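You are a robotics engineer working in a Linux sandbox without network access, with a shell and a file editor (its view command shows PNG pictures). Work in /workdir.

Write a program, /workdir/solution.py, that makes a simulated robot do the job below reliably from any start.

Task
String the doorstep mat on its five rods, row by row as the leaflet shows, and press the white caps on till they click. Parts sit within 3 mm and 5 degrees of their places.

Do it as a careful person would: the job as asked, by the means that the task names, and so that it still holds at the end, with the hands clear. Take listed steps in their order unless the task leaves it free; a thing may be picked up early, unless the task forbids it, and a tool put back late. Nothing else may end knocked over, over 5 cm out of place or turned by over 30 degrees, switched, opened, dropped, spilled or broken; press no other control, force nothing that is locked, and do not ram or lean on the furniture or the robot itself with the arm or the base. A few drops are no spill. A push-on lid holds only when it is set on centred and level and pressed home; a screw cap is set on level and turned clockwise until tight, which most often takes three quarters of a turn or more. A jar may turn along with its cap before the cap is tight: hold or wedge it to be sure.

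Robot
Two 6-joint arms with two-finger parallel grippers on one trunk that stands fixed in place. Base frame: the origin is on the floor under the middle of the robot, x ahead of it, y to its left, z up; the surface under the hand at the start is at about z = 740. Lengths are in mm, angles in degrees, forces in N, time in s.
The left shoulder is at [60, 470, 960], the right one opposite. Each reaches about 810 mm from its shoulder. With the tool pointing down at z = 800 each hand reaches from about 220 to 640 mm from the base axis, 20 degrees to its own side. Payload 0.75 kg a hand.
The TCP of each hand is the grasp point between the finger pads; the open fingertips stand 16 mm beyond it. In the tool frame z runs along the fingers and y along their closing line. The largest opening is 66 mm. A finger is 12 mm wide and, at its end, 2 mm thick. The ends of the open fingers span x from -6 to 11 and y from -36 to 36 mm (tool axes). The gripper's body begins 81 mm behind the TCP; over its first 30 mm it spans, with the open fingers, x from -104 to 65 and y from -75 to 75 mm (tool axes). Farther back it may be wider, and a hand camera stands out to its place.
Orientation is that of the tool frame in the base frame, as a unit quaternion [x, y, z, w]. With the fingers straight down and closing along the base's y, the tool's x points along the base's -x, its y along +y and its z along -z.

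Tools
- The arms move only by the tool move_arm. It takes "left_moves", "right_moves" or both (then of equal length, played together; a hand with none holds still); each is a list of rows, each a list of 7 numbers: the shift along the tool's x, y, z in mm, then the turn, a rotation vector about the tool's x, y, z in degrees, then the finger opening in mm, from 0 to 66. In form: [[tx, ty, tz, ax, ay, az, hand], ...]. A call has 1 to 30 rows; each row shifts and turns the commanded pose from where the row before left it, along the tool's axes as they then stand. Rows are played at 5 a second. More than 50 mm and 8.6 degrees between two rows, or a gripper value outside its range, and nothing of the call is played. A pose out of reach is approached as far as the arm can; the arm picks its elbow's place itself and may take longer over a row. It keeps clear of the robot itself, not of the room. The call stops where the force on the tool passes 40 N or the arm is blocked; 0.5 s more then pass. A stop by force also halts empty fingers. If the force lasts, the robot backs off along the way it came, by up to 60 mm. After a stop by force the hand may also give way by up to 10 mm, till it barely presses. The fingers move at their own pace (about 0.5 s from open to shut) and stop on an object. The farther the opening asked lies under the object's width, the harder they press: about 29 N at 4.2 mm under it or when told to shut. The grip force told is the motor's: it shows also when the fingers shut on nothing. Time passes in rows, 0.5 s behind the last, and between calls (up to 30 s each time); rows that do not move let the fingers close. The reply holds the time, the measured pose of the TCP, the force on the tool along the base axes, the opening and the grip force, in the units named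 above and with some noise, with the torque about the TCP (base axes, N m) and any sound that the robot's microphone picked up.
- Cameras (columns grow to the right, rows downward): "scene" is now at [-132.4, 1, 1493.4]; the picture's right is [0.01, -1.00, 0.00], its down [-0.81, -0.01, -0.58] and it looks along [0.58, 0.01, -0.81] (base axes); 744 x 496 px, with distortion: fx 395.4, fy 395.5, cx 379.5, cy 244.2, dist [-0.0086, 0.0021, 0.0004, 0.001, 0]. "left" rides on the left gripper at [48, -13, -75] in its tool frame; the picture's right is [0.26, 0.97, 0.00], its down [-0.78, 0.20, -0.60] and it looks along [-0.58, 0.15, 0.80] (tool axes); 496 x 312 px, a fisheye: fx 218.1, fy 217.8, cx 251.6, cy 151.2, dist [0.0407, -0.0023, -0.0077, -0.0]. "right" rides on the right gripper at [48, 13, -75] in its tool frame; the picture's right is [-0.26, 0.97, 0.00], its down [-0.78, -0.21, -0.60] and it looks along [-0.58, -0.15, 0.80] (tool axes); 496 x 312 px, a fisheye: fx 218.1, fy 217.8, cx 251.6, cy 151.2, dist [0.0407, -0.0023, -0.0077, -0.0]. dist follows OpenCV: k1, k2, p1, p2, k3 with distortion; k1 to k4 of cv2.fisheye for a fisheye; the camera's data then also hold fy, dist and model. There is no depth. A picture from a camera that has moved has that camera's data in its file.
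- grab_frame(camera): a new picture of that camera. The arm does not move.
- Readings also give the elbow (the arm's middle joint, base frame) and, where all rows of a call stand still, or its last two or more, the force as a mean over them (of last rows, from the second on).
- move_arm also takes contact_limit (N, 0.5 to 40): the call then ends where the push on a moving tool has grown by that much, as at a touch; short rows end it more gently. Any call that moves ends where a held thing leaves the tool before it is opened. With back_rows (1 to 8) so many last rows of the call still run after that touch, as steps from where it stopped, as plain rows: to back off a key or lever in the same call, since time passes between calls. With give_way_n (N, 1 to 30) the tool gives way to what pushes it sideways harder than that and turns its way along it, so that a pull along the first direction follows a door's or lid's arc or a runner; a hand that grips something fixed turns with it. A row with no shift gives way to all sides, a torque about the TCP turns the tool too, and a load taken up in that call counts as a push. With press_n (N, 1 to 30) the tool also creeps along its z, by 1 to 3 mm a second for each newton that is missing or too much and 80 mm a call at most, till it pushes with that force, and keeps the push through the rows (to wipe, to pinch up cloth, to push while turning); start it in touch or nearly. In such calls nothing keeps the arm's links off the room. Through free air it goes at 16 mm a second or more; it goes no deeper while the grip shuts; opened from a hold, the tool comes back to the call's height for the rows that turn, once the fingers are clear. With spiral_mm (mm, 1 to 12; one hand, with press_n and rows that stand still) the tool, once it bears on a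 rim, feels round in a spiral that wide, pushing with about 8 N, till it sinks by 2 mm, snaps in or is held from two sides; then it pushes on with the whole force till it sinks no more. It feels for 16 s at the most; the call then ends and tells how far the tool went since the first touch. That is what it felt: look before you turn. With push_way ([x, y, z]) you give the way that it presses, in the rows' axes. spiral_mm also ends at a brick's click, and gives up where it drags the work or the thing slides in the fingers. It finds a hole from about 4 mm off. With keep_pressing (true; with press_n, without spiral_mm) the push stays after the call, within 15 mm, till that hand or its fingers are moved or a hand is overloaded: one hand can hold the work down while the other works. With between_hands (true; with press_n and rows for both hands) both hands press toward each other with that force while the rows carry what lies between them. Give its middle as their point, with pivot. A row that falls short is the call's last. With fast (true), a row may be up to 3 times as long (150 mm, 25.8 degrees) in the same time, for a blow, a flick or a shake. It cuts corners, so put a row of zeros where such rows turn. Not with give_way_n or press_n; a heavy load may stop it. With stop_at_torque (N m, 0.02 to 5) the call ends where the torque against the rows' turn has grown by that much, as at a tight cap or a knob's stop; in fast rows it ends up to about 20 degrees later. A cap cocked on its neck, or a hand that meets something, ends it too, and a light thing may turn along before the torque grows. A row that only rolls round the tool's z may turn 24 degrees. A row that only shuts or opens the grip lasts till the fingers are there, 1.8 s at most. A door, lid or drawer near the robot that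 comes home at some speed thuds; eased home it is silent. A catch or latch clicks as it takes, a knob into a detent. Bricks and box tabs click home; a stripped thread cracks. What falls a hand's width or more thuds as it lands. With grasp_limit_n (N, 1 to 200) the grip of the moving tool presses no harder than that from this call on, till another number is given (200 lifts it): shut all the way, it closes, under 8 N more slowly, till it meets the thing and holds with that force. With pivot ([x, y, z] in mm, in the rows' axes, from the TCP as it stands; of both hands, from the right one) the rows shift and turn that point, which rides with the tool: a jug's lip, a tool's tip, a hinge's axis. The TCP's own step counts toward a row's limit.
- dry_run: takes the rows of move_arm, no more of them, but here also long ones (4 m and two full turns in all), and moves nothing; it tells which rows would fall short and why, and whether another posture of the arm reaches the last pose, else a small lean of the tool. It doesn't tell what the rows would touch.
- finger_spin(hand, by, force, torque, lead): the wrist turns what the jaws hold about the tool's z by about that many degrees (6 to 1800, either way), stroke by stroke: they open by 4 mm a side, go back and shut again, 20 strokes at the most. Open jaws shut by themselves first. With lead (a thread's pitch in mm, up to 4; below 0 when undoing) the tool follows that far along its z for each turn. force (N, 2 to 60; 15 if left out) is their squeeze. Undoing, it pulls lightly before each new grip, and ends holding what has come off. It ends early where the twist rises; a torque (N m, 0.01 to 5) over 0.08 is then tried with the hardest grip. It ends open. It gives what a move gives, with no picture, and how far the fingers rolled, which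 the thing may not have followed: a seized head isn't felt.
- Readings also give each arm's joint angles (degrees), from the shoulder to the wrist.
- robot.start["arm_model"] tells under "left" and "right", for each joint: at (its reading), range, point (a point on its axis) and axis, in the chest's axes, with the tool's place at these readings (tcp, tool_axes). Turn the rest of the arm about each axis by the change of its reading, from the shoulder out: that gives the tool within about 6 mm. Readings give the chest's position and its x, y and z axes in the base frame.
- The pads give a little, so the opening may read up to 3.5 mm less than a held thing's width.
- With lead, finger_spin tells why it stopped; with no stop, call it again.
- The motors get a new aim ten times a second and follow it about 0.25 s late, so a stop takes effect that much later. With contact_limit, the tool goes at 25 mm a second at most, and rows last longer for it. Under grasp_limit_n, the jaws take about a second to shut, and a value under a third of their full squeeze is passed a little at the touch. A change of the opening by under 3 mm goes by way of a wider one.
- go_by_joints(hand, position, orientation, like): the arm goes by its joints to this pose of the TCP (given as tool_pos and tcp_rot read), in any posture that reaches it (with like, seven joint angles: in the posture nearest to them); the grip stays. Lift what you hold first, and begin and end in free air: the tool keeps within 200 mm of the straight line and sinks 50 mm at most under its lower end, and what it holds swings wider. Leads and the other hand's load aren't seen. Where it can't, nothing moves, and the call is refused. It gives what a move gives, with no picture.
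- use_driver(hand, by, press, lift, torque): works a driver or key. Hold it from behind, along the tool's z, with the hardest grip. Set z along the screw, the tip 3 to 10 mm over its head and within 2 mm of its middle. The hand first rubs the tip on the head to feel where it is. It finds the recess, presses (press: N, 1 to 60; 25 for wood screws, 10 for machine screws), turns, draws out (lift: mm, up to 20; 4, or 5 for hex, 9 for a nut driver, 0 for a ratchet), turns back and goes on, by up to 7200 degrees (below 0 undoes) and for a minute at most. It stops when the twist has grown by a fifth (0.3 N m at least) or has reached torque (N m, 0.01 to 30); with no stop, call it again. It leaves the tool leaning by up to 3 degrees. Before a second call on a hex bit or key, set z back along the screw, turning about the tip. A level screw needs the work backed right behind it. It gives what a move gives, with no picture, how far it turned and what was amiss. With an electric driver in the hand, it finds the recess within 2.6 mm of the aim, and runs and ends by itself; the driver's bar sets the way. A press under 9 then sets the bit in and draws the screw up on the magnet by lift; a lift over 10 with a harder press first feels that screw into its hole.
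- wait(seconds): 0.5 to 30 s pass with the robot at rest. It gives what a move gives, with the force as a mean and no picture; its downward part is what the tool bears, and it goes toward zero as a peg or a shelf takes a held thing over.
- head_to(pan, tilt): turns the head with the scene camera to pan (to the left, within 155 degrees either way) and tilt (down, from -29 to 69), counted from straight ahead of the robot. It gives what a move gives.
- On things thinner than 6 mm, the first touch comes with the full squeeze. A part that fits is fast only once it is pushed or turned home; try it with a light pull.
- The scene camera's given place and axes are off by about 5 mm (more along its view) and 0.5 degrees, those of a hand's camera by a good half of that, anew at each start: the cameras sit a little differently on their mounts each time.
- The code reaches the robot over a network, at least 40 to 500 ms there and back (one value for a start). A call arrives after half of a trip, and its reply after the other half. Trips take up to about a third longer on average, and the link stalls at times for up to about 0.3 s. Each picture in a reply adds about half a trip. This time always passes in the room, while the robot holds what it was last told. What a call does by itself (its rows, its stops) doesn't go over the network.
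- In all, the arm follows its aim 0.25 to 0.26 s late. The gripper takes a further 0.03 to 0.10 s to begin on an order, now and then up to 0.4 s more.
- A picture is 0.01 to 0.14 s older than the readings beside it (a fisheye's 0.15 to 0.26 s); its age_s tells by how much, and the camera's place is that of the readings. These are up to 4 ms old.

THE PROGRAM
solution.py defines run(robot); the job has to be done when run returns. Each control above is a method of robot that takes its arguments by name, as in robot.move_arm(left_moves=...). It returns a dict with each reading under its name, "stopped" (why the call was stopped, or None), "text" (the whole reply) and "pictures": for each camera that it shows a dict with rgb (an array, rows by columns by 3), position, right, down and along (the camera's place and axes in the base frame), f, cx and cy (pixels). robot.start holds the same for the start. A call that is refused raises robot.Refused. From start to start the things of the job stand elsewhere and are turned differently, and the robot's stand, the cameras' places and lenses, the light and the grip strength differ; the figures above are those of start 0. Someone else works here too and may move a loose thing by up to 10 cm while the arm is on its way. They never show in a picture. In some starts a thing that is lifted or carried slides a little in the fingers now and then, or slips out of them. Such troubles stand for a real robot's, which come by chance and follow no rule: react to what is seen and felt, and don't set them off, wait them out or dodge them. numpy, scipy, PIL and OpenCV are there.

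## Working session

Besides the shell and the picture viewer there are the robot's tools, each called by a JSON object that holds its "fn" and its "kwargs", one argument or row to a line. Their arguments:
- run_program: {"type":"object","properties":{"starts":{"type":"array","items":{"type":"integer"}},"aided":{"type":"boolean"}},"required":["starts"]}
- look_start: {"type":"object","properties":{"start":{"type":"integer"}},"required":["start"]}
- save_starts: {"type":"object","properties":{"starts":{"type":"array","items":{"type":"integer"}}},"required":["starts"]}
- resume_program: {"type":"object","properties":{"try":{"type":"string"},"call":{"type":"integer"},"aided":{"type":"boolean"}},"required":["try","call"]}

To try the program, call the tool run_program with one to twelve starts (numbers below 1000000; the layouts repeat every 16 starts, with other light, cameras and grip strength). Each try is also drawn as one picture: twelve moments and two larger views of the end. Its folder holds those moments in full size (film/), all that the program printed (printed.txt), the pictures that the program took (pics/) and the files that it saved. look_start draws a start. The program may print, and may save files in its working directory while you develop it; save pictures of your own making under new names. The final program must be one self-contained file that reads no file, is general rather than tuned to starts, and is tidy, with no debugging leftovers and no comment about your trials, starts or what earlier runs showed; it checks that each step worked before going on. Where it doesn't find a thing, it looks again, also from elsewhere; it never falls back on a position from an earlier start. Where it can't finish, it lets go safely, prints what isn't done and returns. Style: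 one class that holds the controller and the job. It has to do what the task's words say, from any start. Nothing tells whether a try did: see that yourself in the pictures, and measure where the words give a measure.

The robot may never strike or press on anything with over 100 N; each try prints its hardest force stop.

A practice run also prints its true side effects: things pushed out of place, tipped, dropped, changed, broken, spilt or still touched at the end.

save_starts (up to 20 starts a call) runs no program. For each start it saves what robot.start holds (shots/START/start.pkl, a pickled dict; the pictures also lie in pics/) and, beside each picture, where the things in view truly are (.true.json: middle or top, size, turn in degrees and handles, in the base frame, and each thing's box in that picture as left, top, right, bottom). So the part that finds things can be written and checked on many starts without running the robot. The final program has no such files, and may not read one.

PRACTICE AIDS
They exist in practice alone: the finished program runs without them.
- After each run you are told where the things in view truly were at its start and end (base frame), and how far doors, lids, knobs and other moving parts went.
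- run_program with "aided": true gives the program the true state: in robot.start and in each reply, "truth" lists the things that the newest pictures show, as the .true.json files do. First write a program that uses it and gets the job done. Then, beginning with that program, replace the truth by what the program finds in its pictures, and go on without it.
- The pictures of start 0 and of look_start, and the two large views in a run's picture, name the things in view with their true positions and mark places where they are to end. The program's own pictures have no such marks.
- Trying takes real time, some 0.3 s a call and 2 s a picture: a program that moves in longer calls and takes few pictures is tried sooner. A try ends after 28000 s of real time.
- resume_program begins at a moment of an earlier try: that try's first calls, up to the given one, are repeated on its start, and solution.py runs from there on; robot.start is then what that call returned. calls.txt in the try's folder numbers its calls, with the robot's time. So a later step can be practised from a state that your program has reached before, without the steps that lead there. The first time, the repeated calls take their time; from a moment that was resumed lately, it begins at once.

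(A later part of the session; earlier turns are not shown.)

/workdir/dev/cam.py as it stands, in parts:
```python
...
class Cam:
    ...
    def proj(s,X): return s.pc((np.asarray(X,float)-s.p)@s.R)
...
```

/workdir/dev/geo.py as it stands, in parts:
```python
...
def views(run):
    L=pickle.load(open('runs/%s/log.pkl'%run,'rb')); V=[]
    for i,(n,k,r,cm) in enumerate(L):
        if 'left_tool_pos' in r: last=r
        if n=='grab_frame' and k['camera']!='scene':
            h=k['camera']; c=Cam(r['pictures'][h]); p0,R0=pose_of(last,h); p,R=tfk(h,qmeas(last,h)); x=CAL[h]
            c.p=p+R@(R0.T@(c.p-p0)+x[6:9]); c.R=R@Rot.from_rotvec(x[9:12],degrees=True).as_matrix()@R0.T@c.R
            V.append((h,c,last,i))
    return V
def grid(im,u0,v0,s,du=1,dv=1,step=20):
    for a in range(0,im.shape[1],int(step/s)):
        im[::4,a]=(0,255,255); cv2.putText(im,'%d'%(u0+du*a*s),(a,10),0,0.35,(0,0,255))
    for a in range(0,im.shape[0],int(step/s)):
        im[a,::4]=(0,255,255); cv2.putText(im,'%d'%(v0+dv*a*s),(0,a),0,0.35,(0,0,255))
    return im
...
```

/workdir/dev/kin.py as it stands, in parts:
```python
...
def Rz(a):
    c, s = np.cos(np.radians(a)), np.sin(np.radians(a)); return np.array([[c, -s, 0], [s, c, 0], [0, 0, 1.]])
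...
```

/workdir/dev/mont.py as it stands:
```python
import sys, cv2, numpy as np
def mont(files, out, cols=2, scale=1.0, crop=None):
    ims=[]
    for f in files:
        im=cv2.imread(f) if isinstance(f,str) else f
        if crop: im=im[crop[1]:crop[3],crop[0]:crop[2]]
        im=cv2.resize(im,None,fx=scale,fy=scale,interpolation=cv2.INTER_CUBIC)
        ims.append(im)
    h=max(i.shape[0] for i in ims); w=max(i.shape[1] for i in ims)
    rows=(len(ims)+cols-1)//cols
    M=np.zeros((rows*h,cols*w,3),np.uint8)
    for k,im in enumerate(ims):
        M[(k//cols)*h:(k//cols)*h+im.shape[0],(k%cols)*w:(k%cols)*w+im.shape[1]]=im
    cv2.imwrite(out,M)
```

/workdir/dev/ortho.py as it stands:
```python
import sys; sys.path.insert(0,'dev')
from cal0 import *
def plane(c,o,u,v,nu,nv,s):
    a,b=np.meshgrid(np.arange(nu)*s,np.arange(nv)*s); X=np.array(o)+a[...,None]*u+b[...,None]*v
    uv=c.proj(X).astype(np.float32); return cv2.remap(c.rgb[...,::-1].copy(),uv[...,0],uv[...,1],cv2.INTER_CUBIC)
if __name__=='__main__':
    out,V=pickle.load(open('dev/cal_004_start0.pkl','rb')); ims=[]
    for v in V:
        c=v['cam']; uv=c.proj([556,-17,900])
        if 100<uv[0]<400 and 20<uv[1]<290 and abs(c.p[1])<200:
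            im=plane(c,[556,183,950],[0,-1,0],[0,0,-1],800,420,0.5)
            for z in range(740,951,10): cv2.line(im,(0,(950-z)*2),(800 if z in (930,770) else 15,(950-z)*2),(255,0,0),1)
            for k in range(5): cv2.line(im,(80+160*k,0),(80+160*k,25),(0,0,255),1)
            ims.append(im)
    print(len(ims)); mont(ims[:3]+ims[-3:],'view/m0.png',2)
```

View /workdir/view/m0.png

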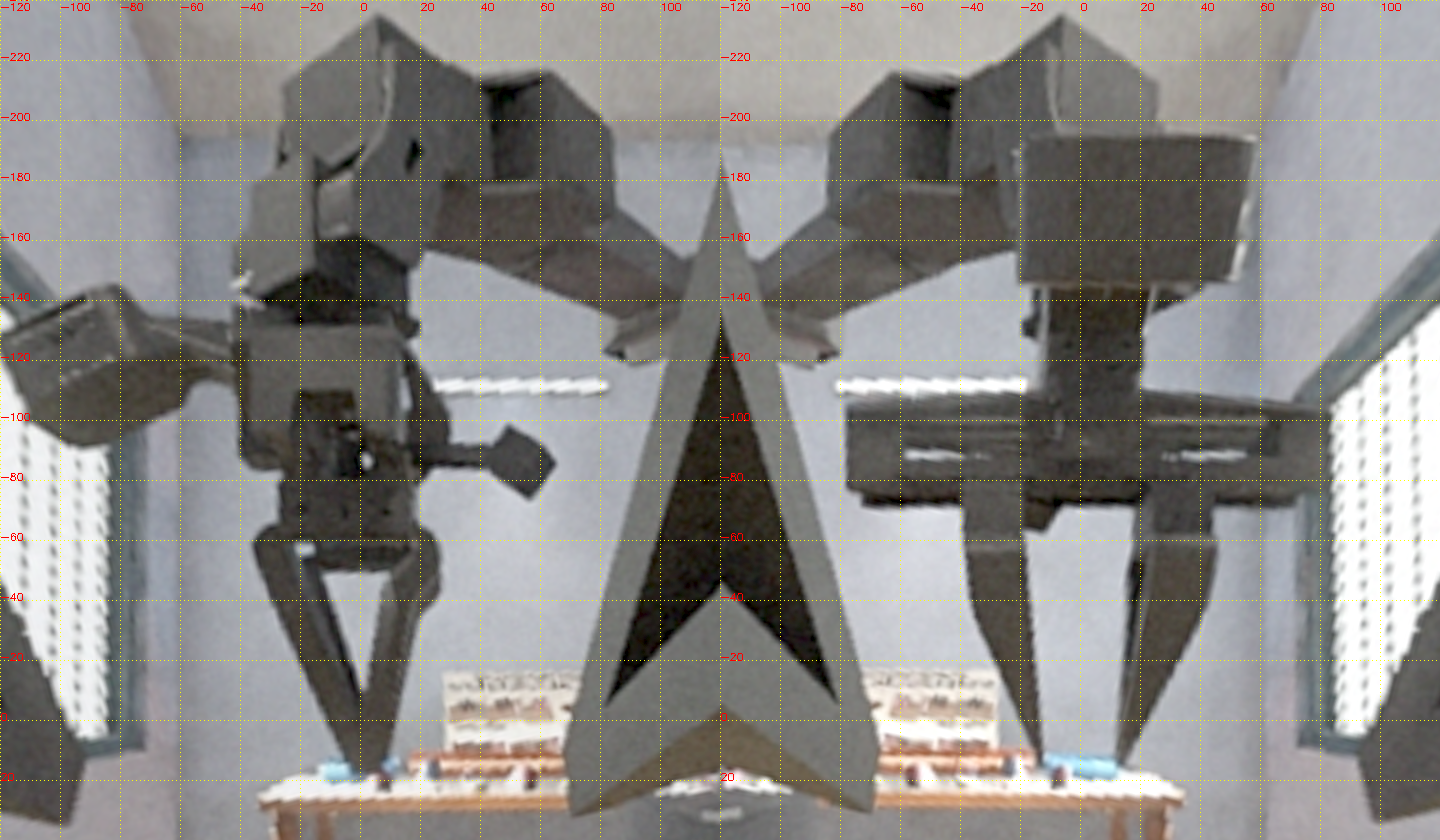

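{"fn": "run_program", "kwargs": {
  "starts": [0],
  "aided": true
}}

```text
start 0: the program ran to its end; ended at 155 s after 106 calls; force stops 0; side effects: none; picture: runs/006_start0/film.png
truly, at the start (base frame, mm): black mat link middle [392.0, 174.0, 764.0], turned -12.0 degrees; black mat link middle [345.0, 262.0, 764.0], turned -40.0 degrees; round spacer middle [358.0, 472.0, 755.0], turned -46.0 degrees; red mat link middle [313.0, -248.0, 764.0], turned -118.0 degrees; red mat link middle [665.0, -311.0, 764.0], turned -67.0 degrees; round spacer middle [556.0, 247.0, 764.0], turned -109.0 degrees; black mat link middle [569.0, 305.0, 764.0], turned 13.0 degrees; black mat link middle [687.0, 262.0, 764.0], turned -53.0 degrees; round spacer middle [562.0, 466.0, 755.0], turned 136.0 degrees; red mat link middle [357.0, -45.0, 764.0], turned 119.0 degrees; red mat link middle [543.0, -387.0, 764.0], turned 42.0 degrees; round spacer middle [598.0, 413.0, 764.0], turned -80.0 degrees; long edge strip middle [481.0, 13.0, 760.0], turned 88.0 degrees; rod cap middle [336.0, -469.0, 758.0], turned -17.0 degrees; rod cap middle [441.0, -391.0, 758.0], turned 74.0 degrees; rod cap middle [443.0, -508.0, 749.0], turned 115.0 degrees
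truly, at the end (base frame, mm): black mat link middle [556.0, 103.0, 794.0], turned -90.0 degrees; black mat link middle [345.0, 261.0, 764.0], turned -40.0 degrees; round spacer middle [358.0, 472.0, 755.0], turned -46.0 degrees; red mat link middle [313.0, -248.0, 764.0], turned -118.0 degrees; red mat link middle [665.0, -311.0, 764.0], turned -67.0 degrees; round spacer middle [556.0, 247.0, 764.0], turned -109.0 degrees; black mat link middle [569.0, 305.0, 764.0], turned 13.0 degrees; black mat link middle [687.0, 262.0, 764.0], turned -53.0 degrees; round spacer middle [562.0, 466.0, 755.0], turned 136.0 degrees; red mat link middle [357.0, -45.0, 764.0], turned 119.0 degrees; red mat link middle [543.0, -387.0, 764.0], turned 42.0 degrees; round spacer middle [598.0, 413.0, 764.0], turned -80.0 degrees; long edge strip middle [481.0, 13.0, 760.0], turned 88.0 degrees; rod cap middle [336.0, -469.0, 758.0], turned -17.0 degrees; rod cap middle [556.0, -177.0, 931.0], turned 96.0 degrees; rod cap middle [443.0, -508.0, 749.0], turned 115.0 degrees
```

```bash
cd /workdir; R=$(ls -d runs/* | tail -1); cut -c1-260 $R/log.txt | sed 's/cmd.*F \[/F [/' | paste -sd' ' | sed 's/ \([0-9]* \(left\|right\) t\)/\n\1/g; s/  */ /g'
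```

```text
1 right t 2.1 F [-4.7, -7.4, -0.3] w 66.1 0.2 None []
2 left t 4.2 F [4.1, -5.9, -0.2] w 50.2 0.1 None []
3 left t 6.6 F [-1.1, -0.4, 3.6] w 50.2 0.1 None [] true [393.4 170.3 835.6] e [ 1.4 -3.7 9.6] [-0.8 -0.4 -0.1] dq [-0.09 -1.15 -0.47 -1.84 0.21 1.93]
5 left t 9.0 F [-0.5, -1.5, 2.7] w 50.2 0.0 None [] true [392.4 175.4 800.2] e [ 0.4 1.4 -0.8] [ 0.1 -0.1 0.3] dq [-0.02 -1.04 -0.38 -1.4 0.37 1.32]
6 left t 10.2 F [-0.7, -0.6, 3.2] w 50.2 0.0 None [] true [392.3 173.5 786.5] e [ 0.3 -0.5 0.5] [-0.3 -0.2 -0.1] dq [ 0.03 -1.1 -0.22 -0.19 0.16 0.17]
7 left t 11.7 F [-2.1, 2.6, 12.0] w 49.8 0.2 None [] true [392.7 172.9 771. ] e [ 0.7 -1.1 5. ] [ 0.4 -0.5 -1.1] dq [ 0.01 -1.86 -0.1 -0.53 0.17 1.91]
9 left t 13.6 F [0.2, 0.0, 7.4] w 23.2 29.1 None [] in hand [2.3387688 0.69420312 2.80471869] [-144.89652138 -0.1913657 -0.49888807]
11 left t 17.5 F [-0.2, -0.6, -5.7] w 23.2 28.9 None [] true [390.2 176.3 991.3] e [ -1.8 2.3 -14.7] [1.3 1.2 0.1] dq [ 0.04 1.1 1.07 0.04 -0.39 -0.25]
13 left t 21.7 F [-14.2, 7.6, -4.5] w 23.2 29.3 None []
14 left t 23.4 F [2.4, 0.5, 2.8] w 23.2 28.8 None [] true [557. 102.2 982.4] e [ 1. -0.5 4.8] [-0.2 -0.5 -0.5] dq [-0.08 -0.3 -0.57 0.1 0.6 -0.08]
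15 left t 25.0 F [4.5, -2.1, 1.7] w 23.2 28.8 None [] true [556.5 103. 962.1] e [ 0.5 0.4 -5.5] [0.1 0.6 0.2] dq [ 0.02 0.01 -0.49 -0.08 0.51 -0.1 ]
16 left t 26.3 F [3.4, -2.0, 2.1] w 23.2 28.5 None [] true [556.6 103.2 954.2] e [ 0.6 0.5 -6.5] [0.2 0.5 0.2] dq [ 0.1 0.04 -0.3 -0.18 0.29 -0.04]
17 left t 27.3 F [4.0, -2.1, 2.2] w 23.2 29.3 None [] true [556.4 103.3 950.1] e [ 0.4 0.6 -6.5] [0.3 0.5 0.2] dq [ 0.17 0.06 -0.18 -0.18 0.17 -0.09]
20 left t 29.6 F [-3.2, 1.5, 0.3] w 23.2 29.0 None [] true [554.9 102.3 944.3] e [-1.1 -0.4 -4.3] [ 0.2 0.5 -0.2] dq [ 0.11 -0.05 -0.27 -0.21 0.43 -0.06]
22 left t 31.6 F [3.5, -1.5, 2.2] w 23.2 29.0 None [] true [556.1 102.1 935.5] e [ 0.1 -0.6 -5.1] [0.4 0.3 0.1] dq [-0. 0.1 -0.53 0.03 0.43 -0.3 ]
24 left t 33.6 F [0.5, -0.2, 1.5] w 23.2 28.6 None [] true [555.1 101.5 924.9] e [-0.9 -1.2 -2.8] [ 0.1 0.3 -0.3] dq [-0.11 -0.01 -0.95 0.01 0.8 -0.27]
27 left t 36.3 F [2.3, -1.6, 2.9] w 23.2 29.0 None [] true [554.8 102.3 899.5] e [-1.2 -0.4 -3.1] [ 0.1 0.2 -0.1] dq [-0.2 -0.36 -0.66 -0.05 0.65 -0.1 ]
28 left t 38.0 F [0.9, -1.5, 2.0] w 23.2 29.0 None [] true [554.9 102.4 870.9] e [-1.1 -0.3 -1.7] [ 0.1 0.2 -0.1] dq [-0.26 -0.39 -0.54 -0.1 0.69 -0.08]
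31 left t 40.6 F [1.6, -1.9, 3.3] w 40.3 0.1 None []
35 left t 44.2 F [-4.2, 1.7, -3.4] w 40.3 0.0 None [] true [556.5 102.7 975.9] e [ 0.5 0. -16.7] [0.6 1.7 0.1] dq [ 0.08 1.63 -0.04 -0.2 0.15 -0.18]
37 left t 46.9 F [7.8, -4.2, 0.6] w 40.3 0.2 None []
38 left t 49.4 F [6.5, -2.9, 0.4] w 50.2 0.0 None []
39 left t 52.1 F [0.5, 1.0, 0.5] w 50.2 0.0 None ["left hand out of reach, approached as far as the arm can: row 7 (row 7: the arm can't take that pose from this posture; short by 7.0 mm and 0.0 deg true [344. 259.1 854.7] e [-1. -2.9 28.7] [0.4 0.5 0.1] dq [ -0.76 -6.14 -1.65 99.49 -3.41 -100.41]
41 left t 53.6 F [1.0, -0.9, -0.1] w 50.2 0.0 None ["left hand out of reach, approached as far as the arm can: row 1 (row 1: the arm can't take that pose from this posture; short by 14.0 mm an true [343.7 261.4 851.4] e [-1.3 -0.6 50.4] [0.9 0.6 0.3] dq [ -1.37 -17.75 -3.43 -148.14 -13.09 146.29]
42 left t 56.2 F [0.9, -0.8, 2.8] w 50.2 0.0 None ["left hand out of reach, approached as far as the arm can: row 8 (row 8: the arm would meet the robot's body; short by 14.0 mm and 4.0 deg true [219.8 271.7 794.5] e [-125.2 9.7 8.5] [ 7.3 32.6 -14.1] dq [ -3.32 -25.85 -3.59 -20.15 1.49 21.16]
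43 left t 60.6 F [-0.8, 1.9, 4.0] w 50.2 0.0 None [] true [301.4 210. 776.6] e [-43.6 -52. 10.6] [-12.5 10.7 -5.6] dq [ -5.91 -26.36 -4.05 15.3 7.35 -18.68]
45 left t 62.6 F [-3.1, 0.4, 4.8] w 0.0 22.5 None [] in hand [ 1.40237115 69.45605837 -10.69781379] [-144.38229114 -16.85348534 4.88247071]
47 left t 68.1 F [2.3, -2.4, -3.3] w 0.0 22.8 None [] true [ 296.9 299.5 1156.7] e [-48.1 37.5 150.7] [-26.8 -18.8 -4.4] dq [ 20.25 -26.89 3.7 -43.93 7.09 38.75]
49 left t 71.0 F [-8.9, 2.9, -9.0] w 0.0 22.7 None []
52 left t 87.2 F [-13.5, 10.0, -3.9] w 0.0 22.6 None [] true [525.8 28.6 983.9] e [-30.2 -67.1 17.8] [ 4.9 -8.5 -5.8] dq [ -2.25 -25.96 -8.02 -9.13 2.35 2.17]
53 left t 91.2 F [12.9, -7.0, 0.0] w 0.0 23.0 None [] true [537. 77.8 927.1] e [-19. -17.9 -29. ] [-2.1 5.6 -2.7] dq [ -3.28 -22.72 -7.51 -13.98 3.62 3.79]
54 left t 93.5 F [15.4, -8.0, 0.0] w 0.0 23.5 None [] true [556.5 97.6 940.8] e [ 0.5 1.9 -8.3] [-0.7 1.1 -0.1] dq [ -2.76 -22.05 -6.91 -15.3 3.46 4.74]
55 left t 94.6 F [10.3, -3.7, -1.0] w 0.0 22.9 None [] true [558.8 100.5 944.5] e [ 2.8 4.7 -0.5] [ 0. -0. 0.3] dq [ -2.24 -22.11 -6.68 -15.34 3.44 5.07]
58 left t 97.0 F [15.5, -7.0, 0.0] w 0.0 22.6 None [] true [555.7 94.6 940.3] e [-0.3 -1.1 3.3] [ 0.1 -0.4 0. ] dq [ -2.44 -22.38 -6.87 -14.97 3.44 4.75]
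60 left t 99.0 F [0.9, -0.2, -1.9] w 0.0 23.0 None [] true [552.7 93.8 930.9] e [-3.3 -1.9 1.8] [ 0. -0.2 -0.5] dq [ -2.77 -22.95 -6.16 -14.92 3.24 5.05]
62 left t 101.1 F [5.9, -2.5, 2.1] w 0.0 22.6 None [] true [555.3 91.6 932.9] e [-0.7 -4.1 16.8] [-0.8 -1.4 -0.8] dq [ -3.08 -24.02 -7.12 -14.95 3.88 5.19]
65 left t 103.5 F [-1.3, 1.7, 1.2] w 39.9 0.1 None []
69 left t 109.5 F [1.0, -1.6, -2.6] w 39.9 0.1 None [] true [ 489.2 142.2 1270.7] e [-66.8 46.5 289.6] [-25.5 -18.6 -3.5] dq [ 6.58 -26.62 2.48 -18.85 0.79 6.47]
71 left t 112.0 F [4.7, -0.3, 3.2] w 39.9 0.0 None []
72 right t 114.6 F [5.4, 2.8, -0.4] w 66.1 0.0 None []
73 left t 117.0 F [-3.4, 4.6, -2.6] w 66.1 0.1 None []
74 right t 118.9 F [1.4, 0.4, 3.7] w 39.9 0.1 None []
76 right t 121.2 F [1.7, 0.7, 3.8] w 39.9 0.1 None [] true [ 441.5 -390.5 800.7] e [ 0.5 0.5 -1.3] [ 0.1 0.1 -0. ] dq [ 0.22 -0.73 -0.28 1.89 0.28 -1.62]
77 right t 122.5 F [1.9, 0.6, 3.7] w 39.9 0.1 None [] true [ 440.4 -390.8 787.2] e [-0.6 0.2 0.2] [ 0.1 0.2 -0.2] dq [ 0.22 -0.8 -0.25 2.19 0.46 -1.67]
78 right t 123.9 F [1.4, 1.5, 3.6] w 39.9 0.0 None [] true [ 440.9 -390.9 774.7] e [-0.1 0.1 -0.3] [0.1 0. 0. ] dq [ 0.19 -0.76 -0.24 2.64 0.44 -2.12]
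79 right t 124.9 F [0.5, 0.0, 3.9] w 39.9 0.2 None [] true [ 440.9 -391.1 767.7] e [-0.1 -0.1 0.7] [ 0. -0.1 -0. ] dq [ 0.16 -0.91 -0.16 2.83 0.45 -2.32]
81 right t 126.9 F [-2.5, 0.0, 5.6] w 18.2 29.0 None [] in hand [3.88231745 0.76072783 8.72505122]
83 right t 130.8 F [0.9, -1.5, -5.1] w 18.2 29.4 None [] true [ 440.3 -391.1 994.7] e [ -0.7 -0.1 -12.3] [ 0.1 1.8 -0.2] dq [-0.22 1.39 0.46 0.54 -0.09 -0.2 ]
85 right t 133.3 F [-8.9, -5.0, -2.7] w 18.2 29.2 None []
86 right t 135.0 F [2.1, -0.8, 3.5] w 18.2 28.8 None [] true [ 558.5 -175.1 981.8] e [2. 1.5 4.3] [ 0.2 -0.3 -0. ] dq [-0.25 -0.3 -0.91 0.38 0.8 0.11]
87 right t 136.6 F [2.4, 1.1, 2.8] w 18.2 29.5 None [] true [ 556.4 -175.6 965.5] e [-0.2 1. -2.1] [-0.2 0. 0.3] dq [-0.12 -0.26 -0.96 0.29 0.76 -0.04]
88 right t 137.8 F [1.5, 1.8, 3.4] w 18.2 28.5 None [] true [ 555.7 -175.8 957.7] e [-0.8 0.8 -2.8] [-0.2 0.2 0.3] dq [ 0. -0.32 -0.8 0.24 0.66 -0.18]
89 right t 138.9 F [2.7, 1.9, 3.1] w 18.2 29.3 None [] true [ 556.2 -175.5 955.7] e [-0.3 1.1 -0.8] [-0.1 0.2 0. ] dq [ 0.12 -0.28 -1.06 0.22 0.88 -0.04]
92 right t 141.7 F [-0.1, 0.9, 3.5] w 18.2 29.0 None [] true [ 556.4 -176.9 945.5] e [-0.1 -0.3 -3. ] [-0.1 0.2 -0.1] dq [ 0.13 -0.28 -0.92 0.14 0.78 0.12]
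94 right t 143.4 F [3.7, 1.9, 4.7] w 18.2 29.5 None [] true [ 556.5 -176.8 942.5] e [-0.1 -0.2 -2. ] [-0. 0.2 -0.2] dq [ 0.11 -0.36 -0.8 0.16 0.67 0.33]
96 right t 145.0 F [1.9, 1.2, 7.7] w 18.2 28.9 None [] true [ 557.5 -176.7 942.6] e [ 1. -0.1 2. ] [ 0. -0.2 0.1] dq [ 0.04 -0.5 -1.17 0.17 0.89 0.15]
98 right t 147.2 F [6.1, 1.9, 15.1] w 18.2 28.9 None ['heard: snap'] true [ 559. -176.5 941.1] e [2.4 0.1 4.6] [ 0.3 -0.9 0.1] dq [-0.04 -0.8 -1.33 0.09 0.47 -0.06]
100 right t 149.5 F [4.3, 2.1, 18.0] w 18.2 28.9 None [] true [ 558.3 -176.6 941.2] e [1.7 0. 8.6] [ 0.7 -1. -0.2] dq [-0.14 -1.64 -1.26 0.15 0.02 0.05]
103 right t 152.0 F [1.0, 0.1, 2.1] w 39.9 0.0 None []
104 right t 153.6 F [-1.1, 0.4, -4.1] w 39.9 0.0 None [] true [ 555.5 -176.8 970.3] e [ -1. -0.2 -22.2] [-1.1 2.1 -0. ] dq [ 0.02 1.85 0.54 0.06 -0.05 0.03]
```

```bash
cd /workdir; cat > dev/show.py <<'EOF'
import sys,pickle; sys.path.insert(0,'dev')
from mont import *
def show(run,idx,cols=3,scale=1.2,out='view/m0.png'):
    L=pickle.load(open('runs/%s/log.pkl'%run,'rb')); ims=[]
    for i in idx:
        c=L[i][1]['camera']; im=L[i][2]['pictures'][c]['rgb'][...,::-1]
        im=(im[::-1,::-1] if c!='scene' else im[20:332,130:626]).copy(); cv2.putText(im,'%d %s'%(i,c),(5,15),0,0.5,(0,255,255)); ims.append(im)
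    mont(ims,out,cols,scale)
EOF
python3 -c "
import sys; sys.path.insert(0,'dev')
from show import *
show('006_start0',[4,10,18,19,25,29,30,32,75,84,91,105])"
```

```text
(no output)
```

View /workdir/view/m0.png

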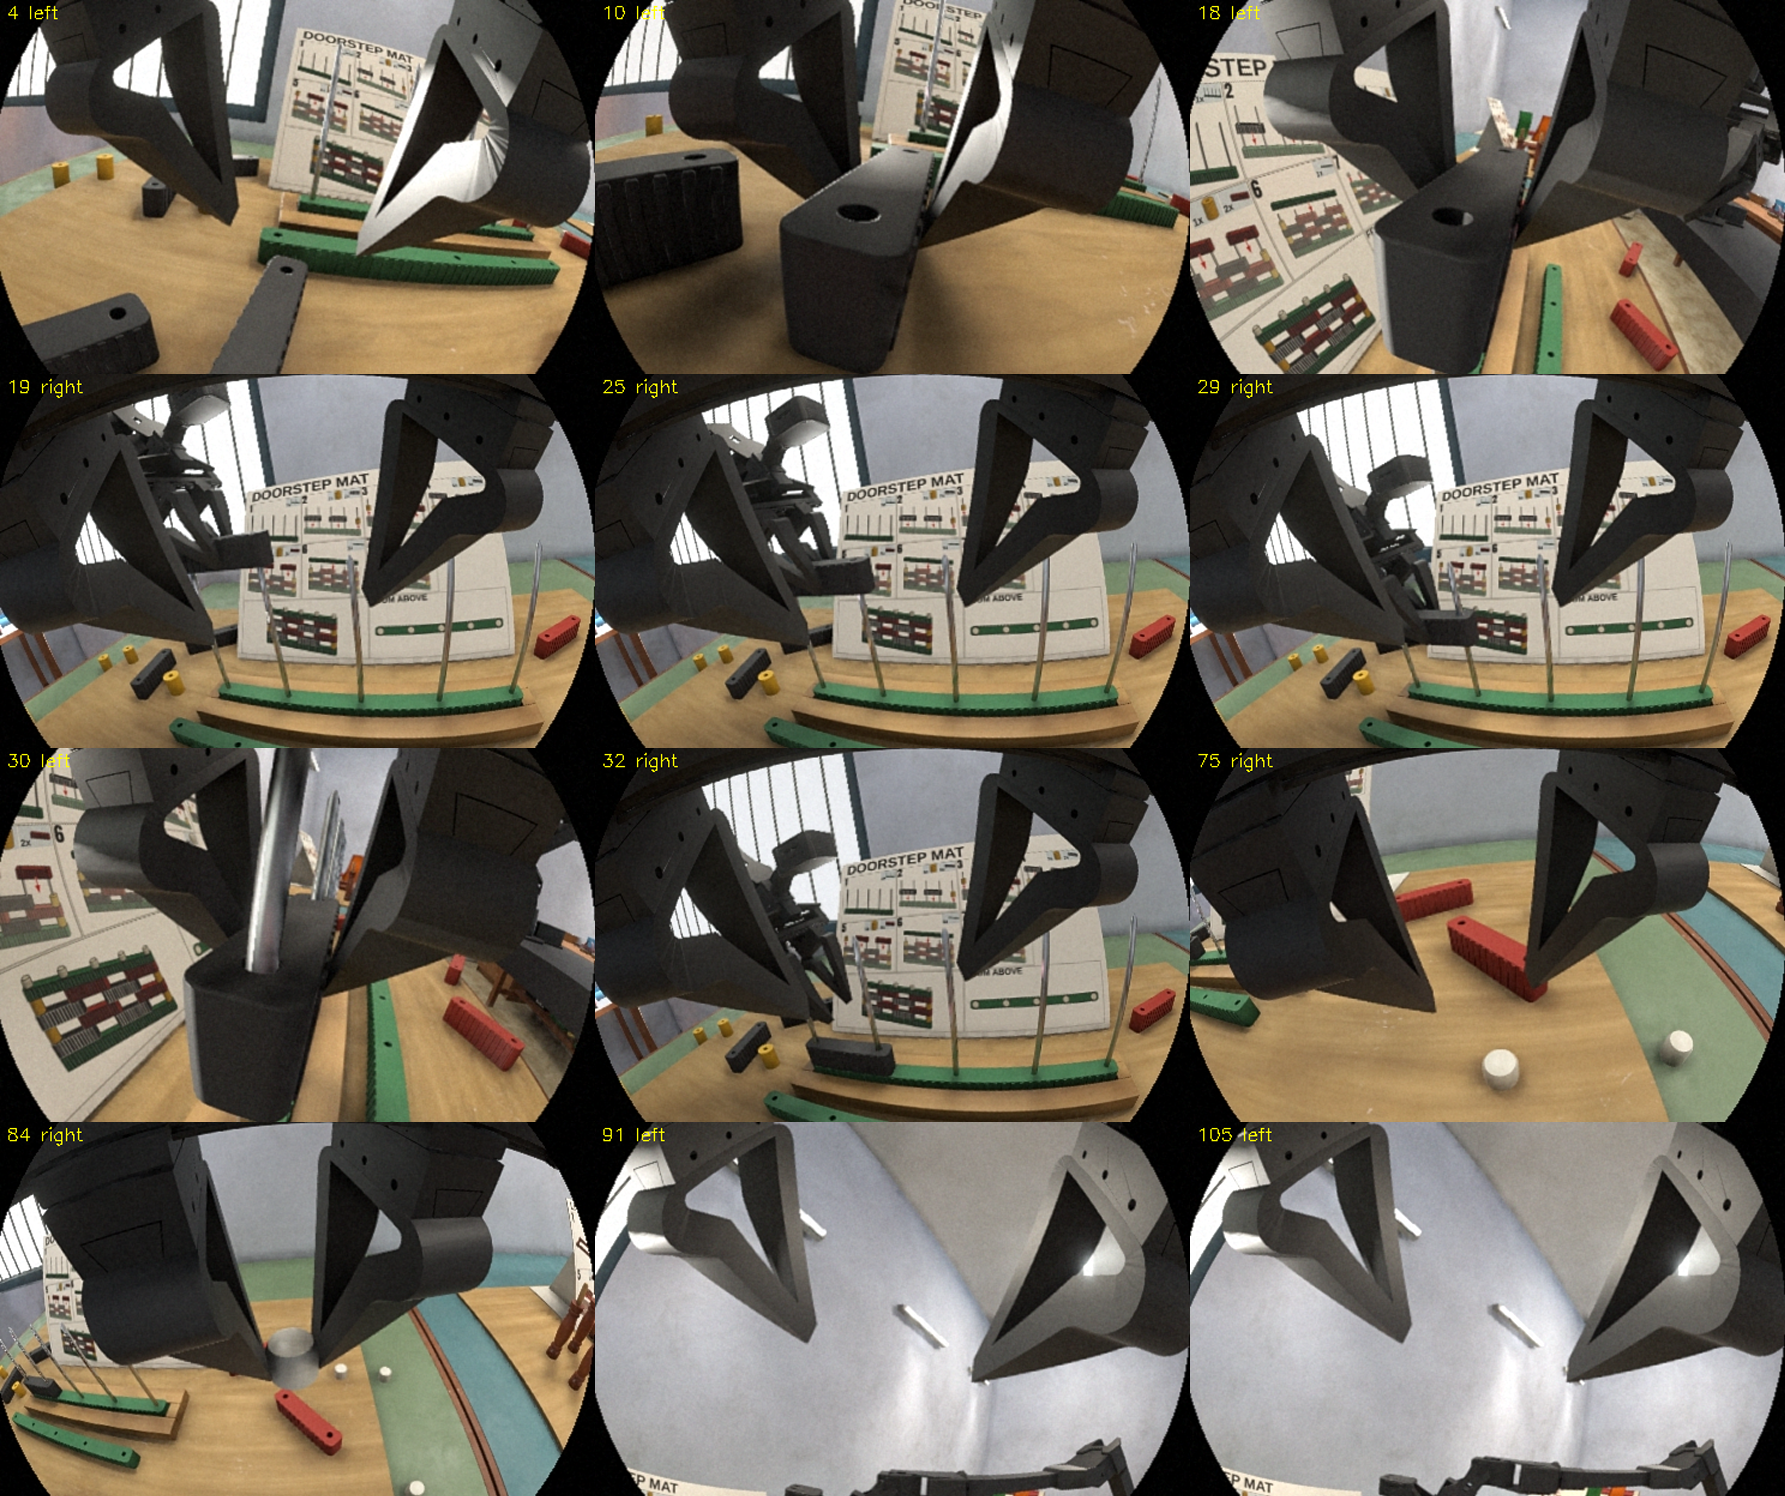

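```bash
cd /workdir; grep -E '^J (2|4)' runs/005_start0/log.txt | awk 'NR<12 || (NR>24 && NR<52)' | sed 's/\] \[.*\] \[/] [/; s/  */ /g'; cat > dev/geo2.py <<'EOF'
import sys; sys.path.insert(0,'dev')
from geo import *
V={i:(h,c,l) for h,c,l,i in views('003_start0')}; W={i:(h,c,l) for h,c,l,i in views('006_start0')}
ims=[]
def top(c,p,yaw,w=60,hh=20,s=0.1):
    u=Rz(yaw)[:,0]; v=-Rz(yaw)[:,1]
    im=plane(c,np.array(p)-u*w-v*hh,u,v,int(2*w/s),int(2*hh/s),s); return grid((255*(im/255)**0.7).astype(np.uint8),-w,-hh,s,step=5)
a=top(V[31][1],[357,-45,779],119); b=top(V[18][1],[345,262,779],-40); c=top(V[31][1],[481-80*np.cos(np.radians(88)),13-80-40,771],88)
cv2.imwrite('view/m0.png',np.vstack([a,b,c]))
cr=lambda c,p,r=40:cv2.getRectSubPix(c.rgb[...,::-1].copy(),(2*r,2*r),tuple(map(float,p)))[::-1,::-1]
mont([cr(V[26][1],V[26][1].proj([441,-391,758])),cr(W[80][1],W[80][1].proj([441,-391,758])),cr(W[84][1],W[80][1].proj([441,-391,758]))],'view/m1.png',3,6)
EOF
python3 dev/geo2.py
```

```text
J 2 0.15 [ 0.07 0.56 0.07 -0.27 0.29 0.18] [6.7, -4.3, 1.8]
J 2 0.3 [ 0.07 0.56 0.27 -0.27 0.29 0.28] [3.6, -1.6, 1.2]
J 2 0.45 [ 0.07 0.56 0.67 -0.27 0.19 0.38] [8.3, -4.2, 3.4]
J 2 0.6 [ 0.07 0.56 0.67 -0.27 0.19 0.38] [-1.4, 1.2, -1.2]
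J 2 0.75 [ 0.07 0.56 0.97 -0.27 0.19 0.38] [2.0, -0.4, -0.4]
J 2 0.9 [ 0.07 0.56 1.07 -0.27 0.19 0.38] [8.0, -3.7, 2.6]
J 2 1.05 [ 0.07 0.56 1.47 -0.27 -0.01 0.48] [5.6, -2.9, 1.2]
J 2 1.2 [ 0.07 0.56 1.67 -0.27 -0.11 0.48] [3.6, -1.0, -0.4]
J 2 1.35 [ 0.07 0.56 1.67 -0.27 -0.01 0.38] [7.8, -4.0, 2.4]
J 2 1.5 [ 0.07 0.56 1.77 -0.27 -0.01 0.38] [6.3, -3.6, 1.1]
J 2 1.35 [ 0.07 0.46 1.77 -0.27 -0.11 0.38] [-1.4, 0.3, -1.7]
J 2 -0.75 [ 0.07 0.36 -0.33 -0.27 0.29 -0.02] [-7.7, 4.1, -3.4]
J 2 -0.9 [ 0.07 0.36 -0.53 -0.27 0.49 -0.02] [-7.6, 4.4, -2.2]
J 2 -0.75 [ 0.07 0.36 -0.63 -0.27 0.49 -0.02] [-4.7, 2.9, -1.6]
J 2 -0.6 [ 0.07 0.36 -0.63 -0.27 0.49 -0.02] [4.1, -1.2, 0.7]
J 2 -0.45 [ 0.07 0.36 -0.43 -0.27 0.39 0.08] [7.5, -3.2, 2.8]
J 2 -0.3 [ 0.07 0.36 -0.03 -0.37 0.09 0.28] [7.1, -3.3, 3.1]
J 2 -0.15 [ 0.07 0.36 0.67 -0.47 -0.31 0.48] [-2.3, 1.1, -2.1]
J 2 0.0 [ 0.07 0.36 0.57 -0.37 -0.11 0.28] [-4.5, 1.7, -1.1]
J 4 0.15 [ 0.07 0.36 -0.03 -0.37 0.39 0.08] [1.6, -1.8, 2.0]
J 4 0.3 [ 0.07 0.36 0.27 -0.37 0.39 0.08] [6.2, -3.6, 2.0]
J 4 0.45 [ 0.07 0.36 0.27 -0.37 0.39 0.08] [6.3, -3.5, 1.6]
J 4 0.6 [ 0.07 0.36 0.67 -0.37 0.19 0.28] [7.4, -4.1, 2.2]
J 4 0.75 [ 0.07 0.36 0.67 -0.37 0.19 0.28] [2.4, -0.8, -0.5]
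J 4 0.9 [ 0.07 0.26 0.37 -0.37 0.99 0.28] [-7.8, 4.7, -2.4]
J 4 1.05 [ 0.07 0.36 0.27 -0.37 1.09 0.28] [1.4, -1.4, 1.1]
J 4 1.2 [ 0.07 0.36 0.27 -0.37 1.09 0.28] [2.5, -1.3, 0.3]
J 4 1.35 [ 0.07 0.36 0.47 -0.47 1.09 0.28] [7.3, -4.2, 2.7]
J 4 1.5 [ 0.07 0.26 0.47 -0.47 1.19 0.28] [0.5, -0.3, 0.0]
J 4 1.35 [ 0.07 0.26 0.47 -0.47 1.19 0.28] [4.2, -1.8, 0.2]
J 4 1.2 [ 0.07 0.26 0.47 -0.47 1.19 0.28] [3.1, -1.7, 0.7]
J 4 1.05 [ 0.07 0.26 0.57 -0.47 1.19 0.28] [-2.4, 0.8, -1.6]
J 4 0.9 [ 0.07 0.26 0.17 -0.47 1.29 0.28] [-8.5, 3.9, -2.8]
J 4 0.75 [ 0.07 0.26 0.37 -0.47 0.89 0.18] [6.3, -3.8, 2.0]
J 4 0.6 [ 0.07 0.26 0.37 -0.37 0.89 0.08] [-5.4, 2.6, -2.3]
J 4 0.45 [ 0.07 0.26 0.37 -0.37 0.89 0.08] [-4.0, 2.1, -2.0]
J 4 0.3 [ 0.07 0.26 0.27 -0.37 0.89 0.08] [-3.9, 2.0, -1.9]
J 4 0.15 [ 0.07 0.26 0.27 -0.17 0.39 0.08] [5.8, -2.2, 2.1]Traceback (most recent call last):
  File "/workdir/dev/geo2.py", line 3, in <module>
    V={i:(h,c,l) for h,c,l,i in views('003_start0')}; W={i:(h,c,l) for h,c,l,i in views('006_start0')}
                                ~~~~~^^^^^^^^^^^^^^
  File "/workdir/dev/geo.py", line 6, in views
    for i,(n,k,r,cm) in enumerate(L):
          ^^^^^^^^^^
ValueError: not enough values to unpack (expected 4, got 3)
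```

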